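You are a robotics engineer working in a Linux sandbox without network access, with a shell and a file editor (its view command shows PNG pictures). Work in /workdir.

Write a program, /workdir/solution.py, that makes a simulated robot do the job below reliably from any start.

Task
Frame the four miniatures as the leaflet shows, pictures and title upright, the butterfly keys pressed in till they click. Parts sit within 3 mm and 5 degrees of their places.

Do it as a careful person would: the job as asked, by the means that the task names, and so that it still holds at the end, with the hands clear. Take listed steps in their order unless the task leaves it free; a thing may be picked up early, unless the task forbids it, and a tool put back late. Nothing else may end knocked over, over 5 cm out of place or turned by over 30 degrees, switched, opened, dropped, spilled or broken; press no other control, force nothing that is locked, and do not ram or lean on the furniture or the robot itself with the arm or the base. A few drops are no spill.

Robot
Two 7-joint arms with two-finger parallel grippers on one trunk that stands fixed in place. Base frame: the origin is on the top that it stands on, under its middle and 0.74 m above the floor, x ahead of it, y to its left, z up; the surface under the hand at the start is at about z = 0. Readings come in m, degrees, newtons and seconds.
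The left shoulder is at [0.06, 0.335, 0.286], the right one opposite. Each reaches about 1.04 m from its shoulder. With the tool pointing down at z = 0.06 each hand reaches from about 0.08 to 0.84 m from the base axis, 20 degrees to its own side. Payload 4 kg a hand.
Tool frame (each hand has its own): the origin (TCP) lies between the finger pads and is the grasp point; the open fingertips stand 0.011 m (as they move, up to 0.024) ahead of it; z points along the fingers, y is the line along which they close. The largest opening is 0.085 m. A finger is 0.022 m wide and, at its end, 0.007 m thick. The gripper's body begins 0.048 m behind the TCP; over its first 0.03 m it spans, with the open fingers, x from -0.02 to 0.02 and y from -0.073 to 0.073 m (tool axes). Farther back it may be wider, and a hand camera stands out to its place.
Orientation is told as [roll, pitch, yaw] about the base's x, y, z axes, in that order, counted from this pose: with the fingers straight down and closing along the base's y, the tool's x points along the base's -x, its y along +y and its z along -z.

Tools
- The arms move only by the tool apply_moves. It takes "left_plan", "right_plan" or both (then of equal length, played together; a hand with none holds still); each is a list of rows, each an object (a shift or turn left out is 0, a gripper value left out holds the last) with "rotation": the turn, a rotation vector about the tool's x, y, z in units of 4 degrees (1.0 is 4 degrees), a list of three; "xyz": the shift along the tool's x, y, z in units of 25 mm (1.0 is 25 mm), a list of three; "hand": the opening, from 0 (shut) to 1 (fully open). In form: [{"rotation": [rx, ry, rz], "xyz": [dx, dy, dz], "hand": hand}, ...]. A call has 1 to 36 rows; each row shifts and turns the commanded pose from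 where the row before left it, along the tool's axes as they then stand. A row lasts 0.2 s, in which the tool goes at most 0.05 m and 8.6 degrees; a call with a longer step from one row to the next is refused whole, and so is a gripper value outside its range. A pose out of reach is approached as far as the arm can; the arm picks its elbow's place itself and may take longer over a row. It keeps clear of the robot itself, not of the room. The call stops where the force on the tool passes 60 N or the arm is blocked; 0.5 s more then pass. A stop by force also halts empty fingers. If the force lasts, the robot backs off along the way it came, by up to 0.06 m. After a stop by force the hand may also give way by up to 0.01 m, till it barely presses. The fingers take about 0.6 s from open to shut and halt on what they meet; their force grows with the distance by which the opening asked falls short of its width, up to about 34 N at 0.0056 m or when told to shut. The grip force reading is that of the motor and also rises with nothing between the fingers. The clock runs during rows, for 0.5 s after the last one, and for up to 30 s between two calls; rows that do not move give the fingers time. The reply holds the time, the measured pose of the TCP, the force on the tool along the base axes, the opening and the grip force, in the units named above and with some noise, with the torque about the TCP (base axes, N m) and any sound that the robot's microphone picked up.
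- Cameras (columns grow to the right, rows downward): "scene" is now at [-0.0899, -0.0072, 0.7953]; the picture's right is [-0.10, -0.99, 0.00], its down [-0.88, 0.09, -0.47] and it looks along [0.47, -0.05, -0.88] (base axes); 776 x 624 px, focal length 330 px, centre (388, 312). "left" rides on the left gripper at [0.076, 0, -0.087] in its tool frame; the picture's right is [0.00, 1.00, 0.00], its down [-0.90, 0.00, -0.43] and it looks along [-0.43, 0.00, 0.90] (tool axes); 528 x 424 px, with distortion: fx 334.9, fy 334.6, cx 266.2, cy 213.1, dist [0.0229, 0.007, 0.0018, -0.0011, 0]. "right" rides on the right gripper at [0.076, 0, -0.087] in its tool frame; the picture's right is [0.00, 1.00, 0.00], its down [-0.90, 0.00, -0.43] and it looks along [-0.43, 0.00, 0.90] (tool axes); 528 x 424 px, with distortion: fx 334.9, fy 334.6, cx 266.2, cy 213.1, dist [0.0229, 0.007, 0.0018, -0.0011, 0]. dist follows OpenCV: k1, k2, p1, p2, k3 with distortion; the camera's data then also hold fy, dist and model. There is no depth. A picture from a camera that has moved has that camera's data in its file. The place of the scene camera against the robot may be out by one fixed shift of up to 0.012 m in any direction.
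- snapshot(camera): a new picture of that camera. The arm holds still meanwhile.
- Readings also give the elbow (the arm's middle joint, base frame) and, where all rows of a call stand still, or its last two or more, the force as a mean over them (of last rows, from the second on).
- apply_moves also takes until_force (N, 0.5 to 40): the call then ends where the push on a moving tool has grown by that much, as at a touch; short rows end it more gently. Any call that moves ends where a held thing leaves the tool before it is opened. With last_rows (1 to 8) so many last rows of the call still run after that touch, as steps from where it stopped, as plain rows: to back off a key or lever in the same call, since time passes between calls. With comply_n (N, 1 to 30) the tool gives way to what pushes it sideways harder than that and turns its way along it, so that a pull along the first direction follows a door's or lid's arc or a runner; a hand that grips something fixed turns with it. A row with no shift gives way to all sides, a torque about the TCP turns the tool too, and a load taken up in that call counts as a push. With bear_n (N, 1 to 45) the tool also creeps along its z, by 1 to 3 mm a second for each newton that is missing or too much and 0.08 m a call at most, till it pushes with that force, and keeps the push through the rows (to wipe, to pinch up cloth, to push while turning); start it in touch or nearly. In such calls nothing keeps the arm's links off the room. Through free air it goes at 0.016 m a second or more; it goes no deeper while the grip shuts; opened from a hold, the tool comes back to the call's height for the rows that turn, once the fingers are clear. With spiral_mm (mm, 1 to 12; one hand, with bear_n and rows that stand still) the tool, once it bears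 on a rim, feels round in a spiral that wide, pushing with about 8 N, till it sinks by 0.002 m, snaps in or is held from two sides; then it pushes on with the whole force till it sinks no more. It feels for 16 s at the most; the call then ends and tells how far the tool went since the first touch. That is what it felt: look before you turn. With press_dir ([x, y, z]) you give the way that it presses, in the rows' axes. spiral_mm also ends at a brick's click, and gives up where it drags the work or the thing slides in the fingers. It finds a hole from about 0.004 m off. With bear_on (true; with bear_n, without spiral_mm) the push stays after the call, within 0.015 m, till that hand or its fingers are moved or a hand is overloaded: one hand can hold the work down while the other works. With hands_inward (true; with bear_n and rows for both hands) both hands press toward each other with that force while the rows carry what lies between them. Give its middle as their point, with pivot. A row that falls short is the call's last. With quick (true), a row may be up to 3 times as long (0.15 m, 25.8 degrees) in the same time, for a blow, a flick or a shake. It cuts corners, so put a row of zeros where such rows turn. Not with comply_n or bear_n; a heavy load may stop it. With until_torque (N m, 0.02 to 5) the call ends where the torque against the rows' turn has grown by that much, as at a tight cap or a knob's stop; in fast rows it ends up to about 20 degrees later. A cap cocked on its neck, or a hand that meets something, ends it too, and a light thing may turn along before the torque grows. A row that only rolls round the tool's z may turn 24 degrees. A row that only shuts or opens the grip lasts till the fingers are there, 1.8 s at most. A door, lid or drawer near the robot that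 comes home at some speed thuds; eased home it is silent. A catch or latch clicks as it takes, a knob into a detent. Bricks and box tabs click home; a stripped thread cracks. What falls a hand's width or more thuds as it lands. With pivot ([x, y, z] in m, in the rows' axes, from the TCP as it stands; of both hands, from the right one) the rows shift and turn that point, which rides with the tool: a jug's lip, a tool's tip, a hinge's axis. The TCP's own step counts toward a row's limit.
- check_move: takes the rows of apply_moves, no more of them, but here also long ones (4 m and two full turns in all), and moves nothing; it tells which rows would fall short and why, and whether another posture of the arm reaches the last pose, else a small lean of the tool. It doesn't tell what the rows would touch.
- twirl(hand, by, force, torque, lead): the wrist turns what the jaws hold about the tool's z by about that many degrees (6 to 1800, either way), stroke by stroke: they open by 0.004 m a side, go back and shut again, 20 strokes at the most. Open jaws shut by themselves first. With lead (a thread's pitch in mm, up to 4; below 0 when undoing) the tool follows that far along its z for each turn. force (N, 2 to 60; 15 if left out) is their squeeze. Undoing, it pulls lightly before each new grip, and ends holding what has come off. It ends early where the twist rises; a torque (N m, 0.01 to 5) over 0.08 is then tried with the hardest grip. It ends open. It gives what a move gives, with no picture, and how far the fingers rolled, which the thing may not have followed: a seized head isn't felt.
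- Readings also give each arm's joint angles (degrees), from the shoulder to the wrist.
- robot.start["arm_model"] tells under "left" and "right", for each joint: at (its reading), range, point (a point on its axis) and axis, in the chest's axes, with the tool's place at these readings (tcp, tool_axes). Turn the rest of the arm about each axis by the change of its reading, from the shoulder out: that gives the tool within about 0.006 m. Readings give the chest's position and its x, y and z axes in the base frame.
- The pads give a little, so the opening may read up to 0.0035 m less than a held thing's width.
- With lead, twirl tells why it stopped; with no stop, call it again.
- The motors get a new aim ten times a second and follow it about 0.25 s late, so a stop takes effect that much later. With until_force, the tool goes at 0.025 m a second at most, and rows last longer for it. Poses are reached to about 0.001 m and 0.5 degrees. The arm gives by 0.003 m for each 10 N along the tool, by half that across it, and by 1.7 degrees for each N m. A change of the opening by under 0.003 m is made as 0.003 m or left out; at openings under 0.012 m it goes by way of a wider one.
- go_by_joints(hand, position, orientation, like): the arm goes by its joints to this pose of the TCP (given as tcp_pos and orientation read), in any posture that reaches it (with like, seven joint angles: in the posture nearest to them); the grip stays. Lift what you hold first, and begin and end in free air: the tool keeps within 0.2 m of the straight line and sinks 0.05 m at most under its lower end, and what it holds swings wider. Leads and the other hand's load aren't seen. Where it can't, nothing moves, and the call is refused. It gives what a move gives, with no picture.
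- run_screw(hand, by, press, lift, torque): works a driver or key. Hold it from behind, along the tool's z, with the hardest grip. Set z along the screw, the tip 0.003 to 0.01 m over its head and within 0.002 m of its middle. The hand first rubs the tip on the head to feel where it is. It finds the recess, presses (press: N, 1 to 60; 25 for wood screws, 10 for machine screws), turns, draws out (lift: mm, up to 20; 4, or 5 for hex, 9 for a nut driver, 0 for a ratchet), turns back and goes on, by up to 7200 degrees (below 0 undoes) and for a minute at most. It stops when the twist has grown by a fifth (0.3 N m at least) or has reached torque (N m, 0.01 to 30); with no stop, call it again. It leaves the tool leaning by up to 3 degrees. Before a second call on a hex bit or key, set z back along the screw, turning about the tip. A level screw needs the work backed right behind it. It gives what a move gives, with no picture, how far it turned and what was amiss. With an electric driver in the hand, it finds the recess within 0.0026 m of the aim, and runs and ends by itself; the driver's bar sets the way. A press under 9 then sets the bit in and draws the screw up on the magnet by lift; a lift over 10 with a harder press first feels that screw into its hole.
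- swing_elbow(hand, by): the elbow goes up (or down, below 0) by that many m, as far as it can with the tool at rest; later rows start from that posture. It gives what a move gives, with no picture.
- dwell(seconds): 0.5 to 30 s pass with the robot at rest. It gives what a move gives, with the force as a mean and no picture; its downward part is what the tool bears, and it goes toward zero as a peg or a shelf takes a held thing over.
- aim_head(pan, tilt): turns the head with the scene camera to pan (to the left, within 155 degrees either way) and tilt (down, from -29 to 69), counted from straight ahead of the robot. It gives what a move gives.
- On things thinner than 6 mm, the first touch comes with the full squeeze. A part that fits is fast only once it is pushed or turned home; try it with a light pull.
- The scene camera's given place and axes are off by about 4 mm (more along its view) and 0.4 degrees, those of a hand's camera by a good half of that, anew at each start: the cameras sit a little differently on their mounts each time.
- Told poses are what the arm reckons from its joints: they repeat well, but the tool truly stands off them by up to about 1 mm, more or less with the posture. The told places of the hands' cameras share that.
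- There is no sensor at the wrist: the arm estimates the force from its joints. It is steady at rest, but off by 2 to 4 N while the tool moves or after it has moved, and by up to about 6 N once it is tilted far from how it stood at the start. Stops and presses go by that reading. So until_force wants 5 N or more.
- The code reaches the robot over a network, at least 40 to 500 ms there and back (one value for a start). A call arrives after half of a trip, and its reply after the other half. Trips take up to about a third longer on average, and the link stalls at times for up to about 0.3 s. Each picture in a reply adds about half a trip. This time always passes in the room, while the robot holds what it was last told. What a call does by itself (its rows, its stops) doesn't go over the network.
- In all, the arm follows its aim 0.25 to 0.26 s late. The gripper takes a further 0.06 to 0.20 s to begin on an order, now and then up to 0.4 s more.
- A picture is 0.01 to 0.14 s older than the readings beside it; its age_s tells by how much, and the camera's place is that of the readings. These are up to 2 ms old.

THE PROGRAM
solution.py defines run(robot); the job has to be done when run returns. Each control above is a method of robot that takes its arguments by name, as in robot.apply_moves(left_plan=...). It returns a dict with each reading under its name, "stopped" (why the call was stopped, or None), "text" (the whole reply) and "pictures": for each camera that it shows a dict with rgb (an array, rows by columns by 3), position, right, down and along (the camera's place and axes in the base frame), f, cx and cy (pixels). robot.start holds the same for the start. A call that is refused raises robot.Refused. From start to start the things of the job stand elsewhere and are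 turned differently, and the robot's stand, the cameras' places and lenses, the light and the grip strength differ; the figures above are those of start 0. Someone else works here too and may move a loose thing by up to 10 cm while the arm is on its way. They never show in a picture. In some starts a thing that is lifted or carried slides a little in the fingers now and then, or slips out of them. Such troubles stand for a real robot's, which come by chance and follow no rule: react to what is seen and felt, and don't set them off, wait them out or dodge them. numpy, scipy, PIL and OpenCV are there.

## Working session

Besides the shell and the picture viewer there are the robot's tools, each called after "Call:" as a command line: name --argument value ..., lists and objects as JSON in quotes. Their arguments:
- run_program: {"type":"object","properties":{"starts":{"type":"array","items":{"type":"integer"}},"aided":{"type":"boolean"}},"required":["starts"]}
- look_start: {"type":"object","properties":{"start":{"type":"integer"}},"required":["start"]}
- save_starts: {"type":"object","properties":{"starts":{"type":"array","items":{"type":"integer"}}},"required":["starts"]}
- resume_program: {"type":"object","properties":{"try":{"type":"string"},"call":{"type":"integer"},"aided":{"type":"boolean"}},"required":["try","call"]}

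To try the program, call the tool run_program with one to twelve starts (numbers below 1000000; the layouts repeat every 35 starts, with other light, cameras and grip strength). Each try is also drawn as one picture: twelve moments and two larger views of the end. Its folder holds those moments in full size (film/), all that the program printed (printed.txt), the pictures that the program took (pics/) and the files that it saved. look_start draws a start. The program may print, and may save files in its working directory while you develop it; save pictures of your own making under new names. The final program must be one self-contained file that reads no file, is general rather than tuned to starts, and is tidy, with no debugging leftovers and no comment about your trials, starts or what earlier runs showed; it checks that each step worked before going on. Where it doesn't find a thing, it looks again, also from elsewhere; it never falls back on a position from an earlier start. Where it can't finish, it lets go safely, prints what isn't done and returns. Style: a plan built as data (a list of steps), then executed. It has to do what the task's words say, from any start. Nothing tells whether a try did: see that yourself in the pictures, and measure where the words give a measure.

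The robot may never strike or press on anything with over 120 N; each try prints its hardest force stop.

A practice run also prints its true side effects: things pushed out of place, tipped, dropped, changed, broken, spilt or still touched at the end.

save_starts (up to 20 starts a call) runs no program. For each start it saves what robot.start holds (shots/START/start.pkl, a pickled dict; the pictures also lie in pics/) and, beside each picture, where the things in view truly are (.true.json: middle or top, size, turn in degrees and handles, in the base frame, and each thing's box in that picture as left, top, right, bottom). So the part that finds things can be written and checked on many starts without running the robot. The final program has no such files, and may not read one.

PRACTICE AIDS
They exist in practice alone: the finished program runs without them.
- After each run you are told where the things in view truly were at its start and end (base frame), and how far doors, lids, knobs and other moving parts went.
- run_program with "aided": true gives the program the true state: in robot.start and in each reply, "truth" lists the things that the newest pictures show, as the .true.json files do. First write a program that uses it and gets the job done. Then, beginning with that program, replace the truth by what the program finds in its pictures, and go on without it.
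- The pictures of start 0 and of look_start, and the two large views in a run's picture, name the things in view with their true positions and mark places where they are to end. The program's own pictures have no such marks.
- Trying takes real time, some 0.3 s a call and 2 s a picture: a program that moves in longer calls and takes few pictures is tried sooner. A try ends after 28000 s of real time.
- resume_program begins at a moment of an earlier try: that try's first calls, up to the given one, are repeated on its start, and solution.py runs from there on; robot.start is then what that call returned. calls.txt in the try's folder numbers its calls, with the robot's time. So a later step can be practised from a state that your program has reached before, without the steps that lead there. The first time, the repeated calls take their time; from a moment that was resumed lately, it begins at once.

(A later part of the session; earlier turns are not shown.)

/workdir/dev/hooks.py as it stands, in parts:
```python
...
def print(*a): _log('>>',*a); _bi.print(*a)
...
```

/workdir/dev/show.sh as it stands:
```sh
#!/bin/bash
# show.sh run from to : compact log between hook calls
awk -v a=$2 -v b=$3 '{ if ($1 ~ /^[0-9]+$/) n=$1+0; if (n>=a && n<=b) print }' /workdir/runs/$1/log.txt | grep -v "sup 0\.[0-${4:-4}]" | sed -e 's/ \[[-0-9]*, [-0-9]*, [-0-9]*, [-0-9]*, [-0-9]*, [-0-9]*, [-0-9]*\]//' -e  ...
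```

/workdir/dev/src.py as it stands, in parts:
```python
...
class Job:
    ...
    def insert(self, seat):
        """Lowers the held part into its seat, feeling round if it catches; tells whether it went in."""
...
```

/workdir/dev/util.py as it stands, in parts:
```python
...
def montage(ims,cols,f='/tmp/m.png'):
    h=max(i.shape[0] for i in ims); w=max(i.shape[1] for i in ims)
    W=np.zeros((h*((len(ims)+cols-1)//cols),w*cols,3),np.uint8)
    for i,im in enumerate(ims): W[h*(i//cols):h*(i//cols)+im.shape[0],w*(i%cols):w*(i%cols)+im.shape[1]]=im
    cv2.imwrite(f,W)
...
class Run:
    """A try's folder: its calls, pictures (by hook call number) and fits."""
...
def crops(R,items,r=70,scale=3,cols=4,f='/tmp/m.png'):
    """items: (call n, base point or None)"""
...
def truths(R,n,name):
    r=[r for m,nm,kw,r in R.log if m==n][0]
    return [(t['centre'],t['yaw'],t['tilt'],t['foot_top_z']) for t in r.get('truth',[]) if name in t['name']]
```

View /tmp/m.png

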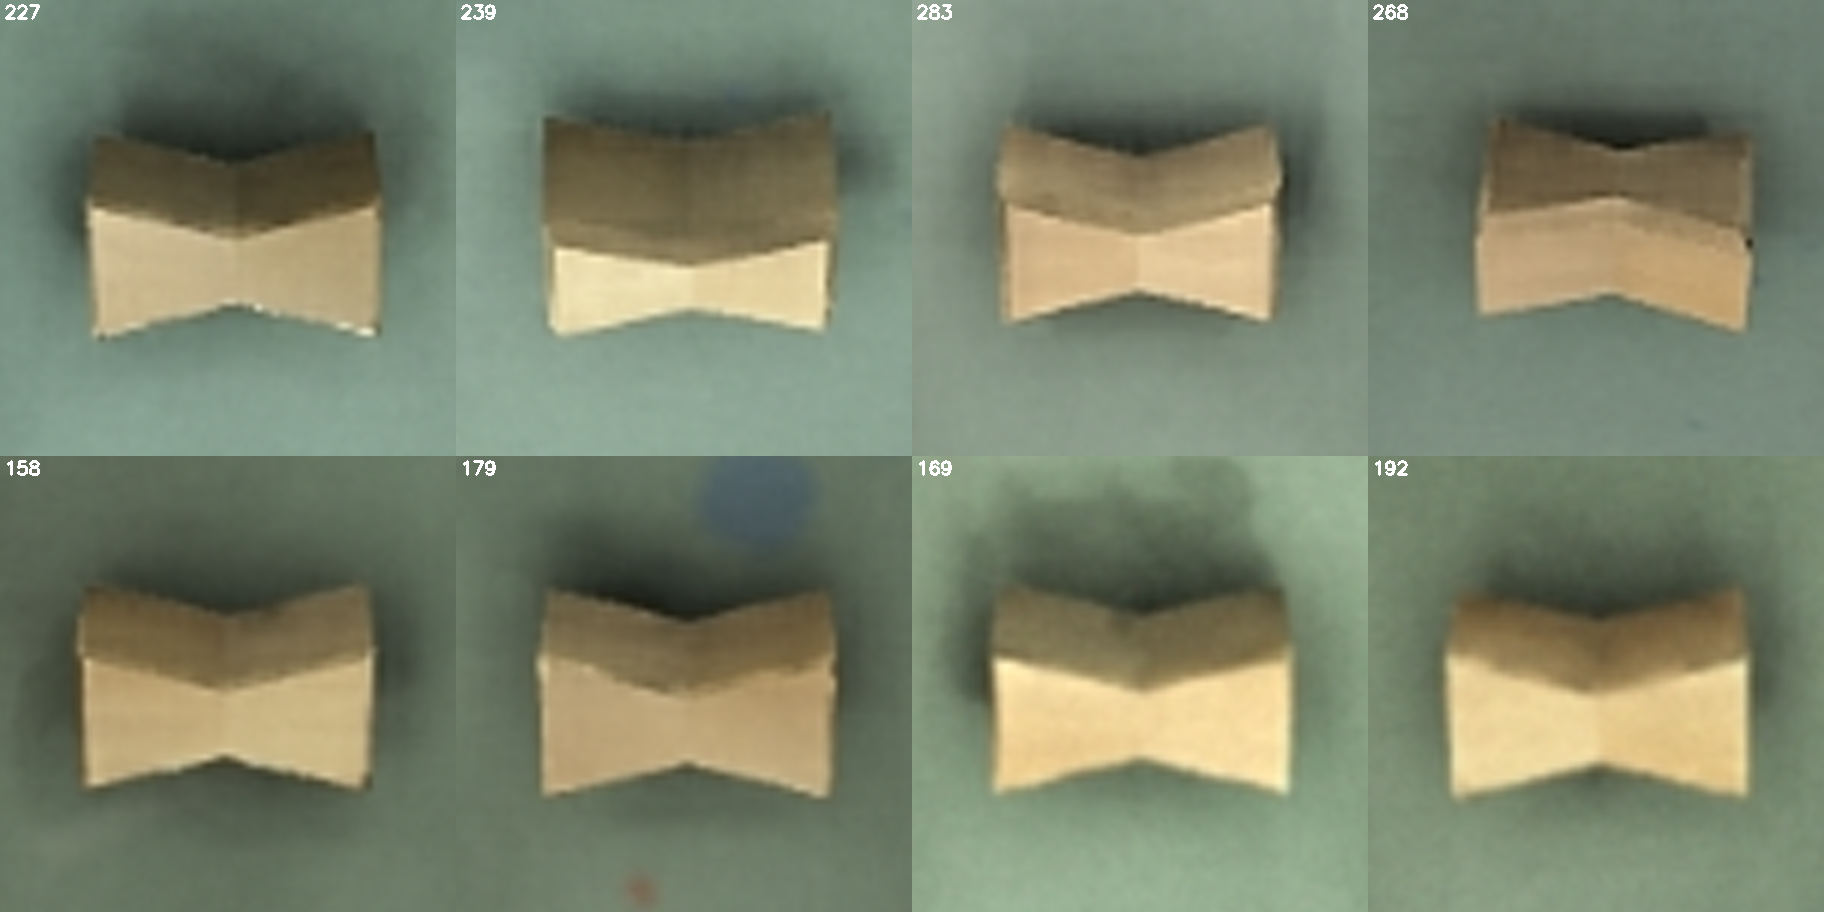

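```bash
cd /workdir && dev/show.sh 010_start4 44 50 5; dev/show.sh 010_start4 243 256 4; dev/show.sh 010_start6 158 178 5 | grep -v askew;  python3 - <<'EOF'
import sys; sys.path.insert(0,'/workdir/dev')
from util import *
R=Run('010_start4')
for n in sorted(R.file):
    if 49<n<58: print(n,truths(R,n,'yellow'))
    if 245<n<275: print(n,[t for t in truths(R,n,'key') if t[0][1]<-0.05 and t[0][0]<0.35])
ims=crops(R,[(n,None) for n in sorted(R.file) if 245<n<260][:3],130,2,f=None)
R=Run('010_start6')
for n in sorted(R.file):
    if 158<n<180: print(n,[t for t in truths(R,n,'key') if t[0][0]>0.25])
ims+=crops(R,[(n,None) for n in sorted(R.file) if 160<n<174][:3],130,2,f=None)
montage(ims,3)
EOF
```

```text
44 apply r t 105.7 [350.8,-427.2,49.6] [-0.1,-0.4,138.9] F [1.1,0.6,1.3] w 69.0 0.1 
45 snapshot right
 fit pick MINIATURE [351.53,-427.05,0.04,0,0,48.63] d [0.09,-0.3,0.03,0,0,-0.06] sup 0.89 seen 1.00
46 apply r {uf8.0} t 108.4 [351.4,-427.4,24.4] [-0.1,-0.3,138.9] F [0.4,1.0,1.0] w 69.0 0.0 
47 apply r t 110.3 [351.2,-427.4,24.3] [-0.1,-0.3,138.5] F [0.4,0.9,1.5] w 56.2 40.4 
48 apply r t 111.9 [351.3,-427.0,84.5] [-0.1,-0.2,138.6] F [-0.1,0.2,-0.3] w 56.2 40.7 
49 go_by r t 120.3 [388.0,-125.3,94.1] [-0.2,-0.1,-11.9] F [0.3,-0.9,-0.8] w 0.0 32.8 stopped (right hand): the held thing left the tool; the commanded pose is now the me
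>> fit the yellow miniature: the yellow miniature slipped out of the fingers
50 apply r t 122.2 [388.1,-125.4,94.1] [-0.2,-0.1,-11.9] F [0.4,-0.9,-0.8] w 85.0 0.0 
243 snapshot left
 fit pick KEY [438.68,161.34,0,0,0,25.06] d [-0.65,-0.07,0,0,0,-2.12] sup 0.70 seen 1.00
244 apply l {uf8.0} t 478.4 [438.4,161.5,30.2] [0.2,0.1,115.0] F [-1.7,0.1,2.0] w 35.5 0.0 
245 apply l t 480.0 [438.3,161.5,30.2] [0.2,0.1,115.0] F [-1.6,-0.1,2.0] w 21.8 40.7 
246 apply l t 481.5 [438.3,161.3,89.6] [0.2,0.1,115.1] F [-1.0,-0.6,-2.2] w 21.8 40.9 
247 go_by l t 484.5 [265.5,-148.1,87.2] [0,0,44.8] F [-0.2,0.2,-0.3] w 21.8 41.1 
248 snapshot left
 fit held_pose group [264.22,-149.26,56.99,-0.01,-0.1,44.8] d [-1.47,0.07,0,-0.01,0,-0.0] sup 0.94 seen 0.58
 fit measure RECESS [249.44,-166.66,27.5,0,0,134.81] d [-1.75,-0.26,0,0,0,0.01] sup 0.92 seen 1.00
249 apply l t 485.5 [251.5,-165.2,87.4] [-0.1,0,44.9] F [-1.6,0,-0.2] w 21.8 40.9 
250 apply l {uf8.0} t 488.0 [250.9,-165.8,69.1] [0,0.1,44.9] F [0.3,-0.1,3.1] w 21.8 40.4 touch 
251 apply l {'bear_n': 15,'spiral_mm': 4} t 493.0 [247.5,-165.5,60.6] [0.2,0,44.8] F [-1.3,-0.3,0.6] w 21.8 40.7 it sank and bears again,or is held from two sides; the co
252 apply l t 494.1 [247.6,-165.5,60.4] [0.2,0,44.8] F [-1.4,0,0.0] w 26.9 0.0 
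253 apply l t 495.3 [247.4,-166.0,96.1] [0.1,0,44.8] F [-1.8,-0.8,-1.9] w 26.9 0.0 
254 apply l t 496.3 [249.6,-166.8,137.4] [0,0.1,44.8] F [-0.1,-0.3,-0.1] w 85.0 0.0 
255 snapshot left
 fit sits KEY [247.01,-165.14,28.43,-0.01,0,-45.23] d [-2.79,-0.65,-0.07,-0.01,0,-0.04] sup 0.97 seen 1.00
>> fit the bottom right key: the butterfly key does not sit in its place
256 go_by l t 497.9 [281.5,-169.5,124.4] [-0.1,9.8,45.2] F [-2.6,-0.7,0.6] w 85.0 0.0 
158 apply r t 334.2 [198.3,20.9,31.1] [0,0.1,-33.6] F [0.8,0.6,1.1] w 22.1 36.6 
159 apply r t 335.9 [197.9,20.8,91.9] [0,0.1,-33.7] F [0.6,0,-1.5] w 22.1 36.4 
160 go_by r t 338.9 [459.1,-184.5,88.1] [-0.3,-0.2,-44.9] F [-0.7,0.6,-0.3] w 22.1 37.1 
161 snapshot right
 fit held_pose group [459.02,-184.62,57.01,-0.31,-0.31,-44.9] d [0.23,0.02,0.01,-0.01,-0.01,0.0] sup 0.89 seen 0.60
 fit measure RECESS [441.51,-166.95,27.5,0,0,-135.04] d [-0.32,0.66,0,0,0,-0.0] sup 0.68 seen 1.00
162 apply r t 340.2 [441.6,-167.1,88.1] [0.2,-0.1,-44.9] F [2.3,-1.1,0.6] w 22.1 36.4 
163 apply r {uf8.0} t 342.9 [441.8,-166.9,68.0] [0.2,0,-44.9] F [0.6,-1.6,1.0] w 22.1 36.4 touch 
164 apply r {'bear_n': 15,'spiral_mm': 4} t 349.0 [439.2,-165.4,60.9] [-0.1,-0.2,-44.9] F [0.8,-0.1,1.8] w 22.1 36.7 it sank and bears again,or is held from two sides; th
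165 apply r t 350.3 [439.3,-165.3,60.8] [-0.1,-0.2,-44.9] F [0.8,0.2,0.5] w 26.9 0.0 
166 apply r t 351.6 [439.0,-165.3,95.3] [-0.1,-0.2,-44.9] F [0.8,-0.3,-1.8] w 26.9 0.1 
167 apply r t 353.2 [441.1,-166.7,139.1] [0.1,0,-44.9] F [1.2,0.2,-2.3] w 85.3 0.1 
168 snapshot right
 fit sits KEY [439.5,-165.26,28.53,-0.02,0,45.03] d [-0.23,2.61,0.03,-0.02,0,0.08] sup 0.99 seen 1.00
>> fit the top right key: the butterfly key does not sit in its place
169 go_by r t 355.3 [438.0,-198.9,123.6] [-0.2,10.0,-45.3] F [1.5,0.9,-0.2] w 85.3 0.0 
170 snapshot right
171 apply r t 356.8 [473.4,-163.6,123.9] [-0.4,10.0,-45.2] F [1.1,-0.8,-1.3] w 85.3 0.1 
172 snapshot right
173 go_by r t 359.9 [444.7,-178.7,139.7] [3.1,7.0,-43.8] F [2.0,0.7,-0.9] w 85.3 0.0 
174 apply r t 361.0 [439.1,-168.7,86.9] [3.0,7.1,-43.7] F [0.3,0.5,0.6] w 34.7 0.0 
175 snapshot right
 fit pick KEY [440.99,-165.52,27.71,-2.64,-2.95,46.12] d [0.28,-0.22,-0.04,0.24,0.17,0.18] sup 0.95 seen 1.00
176 apply r {uf8.0} t 364.0 [441.6,-168.7,60.8] [3.0,7.0,-43.7] F [0.2,-0.5,3.2] w 34.7 0.3 
177 apply r t 365.5 [441.8,-168.6,62.2] [2.6,7.4,-43.8] F [0.1,-1.7,6.1] w 22.1 36.8 
178 apply r t 366.8 [441.9,-168.7,93.2] [2.7,7.5,-43.8] F [0.5,0.1,-0.7] w 22.1 36.8 
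52 [([0.388, -0.127, 0.025], -105.0, 0, [0.019, 0.031])]
54 [([0.388, -0.127, 0.025], -105.0, 0, [0.019, 0.031])]
57 [([0.388, -0.127, 0.025], -105.0, 0, [0.019, 0.031])]
248 [([0.266, -0.148, 0.062], 90.0, 0, [0.055, 0.068])]
255 [([0.248, -0.165, 0.035], 90.0, 0, [0.028, 0.041])]
257 [([0.248, -0.165, 0.035], 90.0, 0, [0.028, 0.041])]
259 [([0.248, -0.165, 0.035], 90.0, 0, [0.028, 0.041])]
262 [([0.248, -0.165, 0.035], 90.0, 0, [0.028, 0.041])]
269 [([0.248, -0.165, 0.035], 90.0, 0, [0.028, 0.041])]
271 [([0.248, -0.165, 0.035], 90.0, 0, [0.028, 0.041])]
274 [([0.248, -0.165, 0.035], 90.0, 0, [0.028, 0.041])]
161 [([0.459, -0.184, 0.064], 0.0, 0, [0.057, 0.07])]
168 [([0.44, -0.165, 0.035], 0.0, 0, [0.028, 0.041])]
170 [([0.44, -0.165, 0.035], 0.0, 0, [0.028, 0.041])]
172 [([0.44, -0.165, 0.035], 0.0, 0, [0.028, 0.041])]
175 [([0.44, -0.165, 0.035], 0.0, 0, [0.028, 0.041])]
```

View /tmp/m.png

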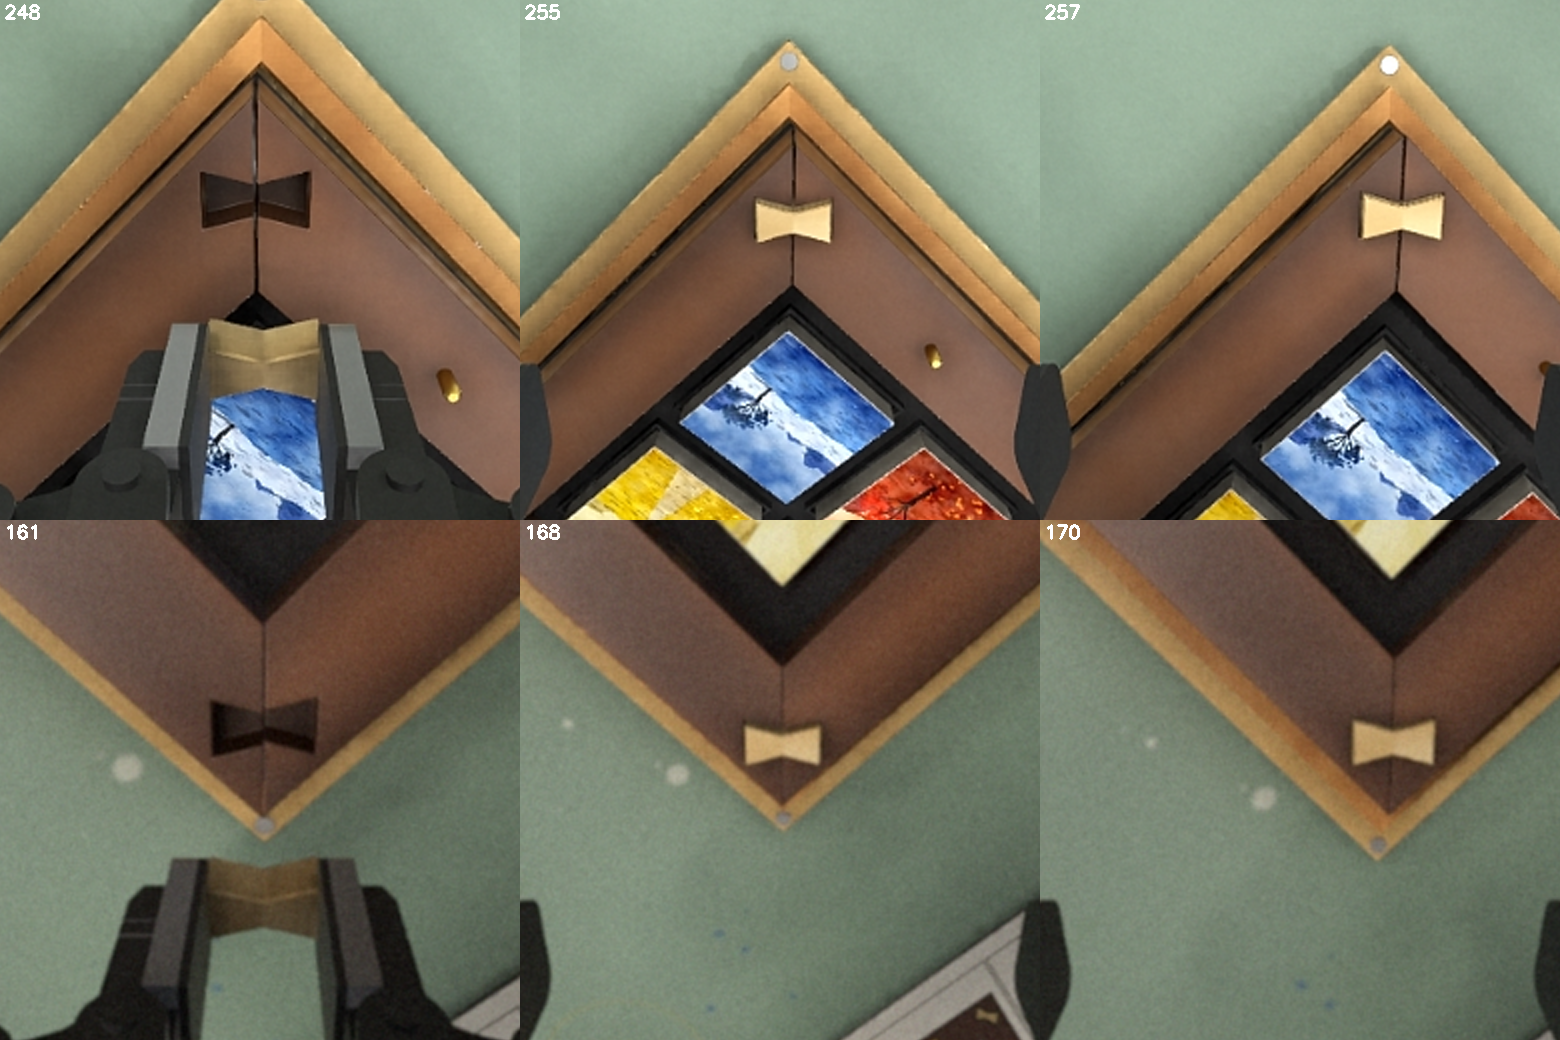

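```bash
cd /workdir; wc -l parts/*.py dev/*.py; cat parts/a_geometry.py parts/b_shapes.py
```

```text
    82 parts/a_geometry.py
   103 parts/b_shapes.py
   194 parts/c_vision.py
   196 parts/d_arms.py
   124 parts/e_kinds.py
   164 parts/f_motion.py
    84 parts/g_telling.py
   450 parts/h_job.py
     7 dev/build.py
     8 dev/ed.py
    45 dev/hooks.py
    19 dev/kin0.py
    33 dev/lib0.py
    54 dev/lib1.py
    14 dev/mont.py
    23 dev/ortho0.py
    15 dev/res007.py
  1397 dev/src.py
    65 dev/util.py
  3077 total
"""Frames the four miniatures: pictures, mouldings, butterfly keys and title plate.

Lengths are in mm and angles in degrees; a pose is a 4 x 4 matrix in the robot's base frame.
A part's own frame has its origin under its middle, x along its length and y towards the top
of its picture or title.  The board's frame has its origin on the middle of the frame back.
"""
import contextlib
import itertools
import math
from dataclasses import dataclass, replace

import cv2
import numpy as np
from scipy.optimize import least_squares, linear_sum_assignment
from scipy.spatial.transform import Rotation


# ---------------------------------------------------------------- poses

def pose(x=0.0, y=0.0, z=0.0, roll=0.0, pitch=0.0, yaw=0.0):
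    sr, sp, sy = (math.sin(math.radians(a)) for a in (roll, pitch, yaw))
    cr, cp, cy = (math.cos(math.radians(a)) for a in (roll, pitch, yaw))
    return np.array([[cy * cp, cy * sp * sr - sy * cr, cy * sp * cr + sy * sr, x],
                     [sy * cp, sy * sp * sr + cy * cr, sy * sp * cr - cy * sr, y],
                     [-sp, cp * sr, cp * cr, z],
                     [0.0, 0.0, 0.0, 1.0]])


def inv(T):
    out = np.eye(4)
    out[:3, :3] = T[:3, :3].T
    out[:3, 3] = -T[:3, :3].T @ T[:3, 3]
    return out


def carry(T, points):
    return np.asarray(points, float) @ T[:3, :3].T + T[:3, 3]


def raised(T, height):
    return pose(z=height) @ T


def yaw_of(T):
    return math.degrees(math.atan2(T[1, 0], T[0, 0]))


def lean_of(T):
    return math.degrees(math.acos(np.clip(T[2, 2], -1, 1)))


def turn_between(A, B):
    """The rotation vector, in A's axes, that takes A's orientation to B's."""
    return np.degrees(Rotation.from_matrix(A[:3, :3].T @ B[:3, :3]).as_rotvec())


def apart(A, B):
    """Distance and angle between two poses."""
    return np.linalg.norm(A[:3, 3] - B[:3, 3]), np.linalg.norm(turn_between(A, B))


def between(A, B, share):
    out = np.eye(4)
    out[:3, :3] = A[:3, :3] @ Rotation.from_rotvec(np.radians(turn_between(A, B)) * share).as_matrix()
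    out[:3, 3] = A[:3, 3] + (B[:3, 3] - A[:3, 3]) * share
    return out


def nearest_on(path, point):
    """The pose on a chain of poses that lies nearest to a point."""
    poses = [between(A, B, share) for A, B in zip(path, path[1:]) for share in np.linspace(0, 1, 13)]
    return min(poses, key=lambda T: math.dist(T[:3, 3], point))


def box(xs, ys, zs):
    return np.array(list(itertools.product(xs, ys, zs)), float)


def rectangle(length, width):
    return np.array([(-1, -1), (1, -1), (1, 1), (-1, 1)]) * (length / 2, width / 2)


# ---------------------------------------------------------------- shapes

class Prism:
    """An upright solid with a counter-clockwise outline, seen by its edges."""

    def __init__(self, outline, height, spacing, foot_weight=0.3):
        self.outline, self.height, self.foot_weight = np.array(outline, float), height, foot_weight
        points, along = [], []
        for a, b in zip(self.outline, np.roll(self.outline, -1, axis=0)):
            length = np.linalg.norm(b - a)
            count = max(2, round(length / spacing))
            for s in np.linspace(1.3, length - 1.3, count):
                points.append([*(a + (b - a) * s / length), height])
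                along.append([*((b - a) / length), 0.0])
        self.points, self.along = np.array(points), np.array(along)
        self.outward = np.cross(self.along, (0, 0, 1))
        hull = cv2.convexHull(self.outline.astype(np.float32))
        self.on_hull = np.array([cv2.pointPolygonTest(hull, (p[0], p[1]), True) < 0.3 for p in points])
        self.corners = np.array([(x, y, z) for x, y in hull[:, 0] for z in (0, height)])
        self.radius = np.linalg.norm(self.outline, axis=1).max()
        low, high = self.outline.min(axis=0), self.outline.max(axis=0)
        step = max(1.5, self.radius / 25)
        grid = box(np.arange(low[0], high[0], step), np.arange(low[1], high[1], step), [height])
        self.face = grid[self.depth(grid) > 1.2]

    def depth(self, points):
        """How far inside the outline each point lies; below zero outside."""
        contour = self.outline.astype(np.float32)
        return np.array([cv2.pointPolygonTest(contour, (p[0], p[1]), True) for p in points])

    def edges(self, eye):
        """Points, directions and weights of the edges that show from `eye`."""
        sight = eye - self.points
        side_px = 335 * self.height * (sight * self.outward).sum(axis=1) / (sight ** 2).sum(axis=1)
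        foot = (side_px > 3) & self.on_hull & (self.foot_weight > 0)
        weight = np.where((side_px > 0.5) & (side_px <= 3), 0.3, 1.0)
        return (np.vstack([self.points, self.points[foot] * (1, 1, 0)]),
                np.vstack([self.along, self.along[foot]]),
                np.concatenate([weight, np.full(foot.sum(), self.foot_weight)]))


class Round:
    """A peg or pin, given as rings of (radius, height) and seen by its silhouette."""

    def __init__(self, *rings):
        self.rings = np.array(rings, float)
        angles = np.radians(np.arange(0, 360, 22.5))
        self.outward = np.column_stack([np.cos(angles), np.sin(angles)])

    def edges(self, eye):
        shear = self.outward @ (-eye[:2] / eye[2])
        ring = self.rings[np.argmax(self.rings[:, 0] + np.outer(shear, self.rings[:, 1]), axis=1)]
        along = np.column_stack([-self.outward[:, 1], self.outward[:, 0], np.zeros(len(ring))])
        return np.column_stack([self.outward * ring[:, :1], ring[:, 1]]), along, np.ones(len(ring))


class Group:
    """Several shapes, each with its pose."""

    def __init__(self, members):
        self.members = list(members)

    def edges(self, eye):
        found = [(T, *shape.edges(carry(inv(T), eye))) for shape, T in self.members]
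        return (np.vstack([carry(T, points) for T, points, _, _ in found]),
                np.vstack([along @ T[:3, :3].T for T, _, along, _ in found]),
                np.concatenate([weight for _, _, _, weight in found]))


def mirrored(right_half):
    return list(right_half) + [(-x, y) for x, y in reversed(right_half)]


MINIATURE = Prism(rectangle(56, 56), 12, 3.0)
MOULDING = Prism(mirrored([(111.4, -16), (98.7, -3.3), (93.0, -13.1), (83.5, -3.8), (93.4, 2.0), (79.4, 16)]), 22, 3.0)
MOULDING_TOP = Prism(MOULDING.outline, 22, 1.5, foot_weight=0)
KEY = Prism([(-11, -6.2), (0, -3.05), (11, -6.2), (11, 6.2), (0, 3.05), (-11, 6.2)], 13, 1.2, foot_weight=0)
RECESS = Prism([(-11.5, -6.7), (0, -3.5), (11.5, -6.7), (11.5, 6.7), (0, 3.5), (-11.5, 6.7)], 9.5, 1.0, foot_weight=0)
PLATE = Prism(rectangle(76, 18), 9, 2.0)
JIG_BASE = Prism(rectangle(259, 259), 6, 6.0, foot_weight=0)
JIG_RIM = Prism(rectangle(241.6, 241.6), 12, 6.0, foot_weight=0)
BOARD = Prism(rectangle(224, 224), 15, 6.0, foot_weight=0)
LEAFLET_FOOT = Prism(rectangle(420, 24), 0, 8.0)
PEG = Round((3, 0), (3, 7), (2, 9))
PEGS = [pose(yaw=side) @ pose(x, -96) for side in (0, 90, 180, 270) for x in (-50, 50)]
PINS = [(Round((1.5, 31)), pose(x)) for x in (-31, 31)]

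# Colours are ranges of log(R/G), log(B/G) and log(G), each counted from the bench's own colour.
ANY = (-9, 9)
COLOURS = {
    'green': ((-9, -0.10), (-9, -0.28), ANY),
    'yellow': ((0.10, 0.60), (-9, -0.80), (-0.1, 9)),
    'red': ((0.72, 9), (-9, 0.15), ANY),
    'blue': ((-9, 0.10), (0.25, 9), (-1.0, 9)),
    'dark wood': ((0.24, 0.85), (-0.32, 0.30), (-9, -0.15)),
    'pale wood': ((0.16, 0.48), (-0.40, 0.02), (0.0, 9)),
    'brass': ((0.20, 0.55), (-1.0, -0.36), (-0.45, 0.45)),
    'gold': ((0.0, 0.7), (-9, -0.3), (-0.6, 9)),
    'black': ((-0.1, 0.35), (-0.1, 0.5), (-9, -0.45)),
    'paper': ((0.04, 0.35), (0.0, 0.35), (-0.05, 9)),
}
```

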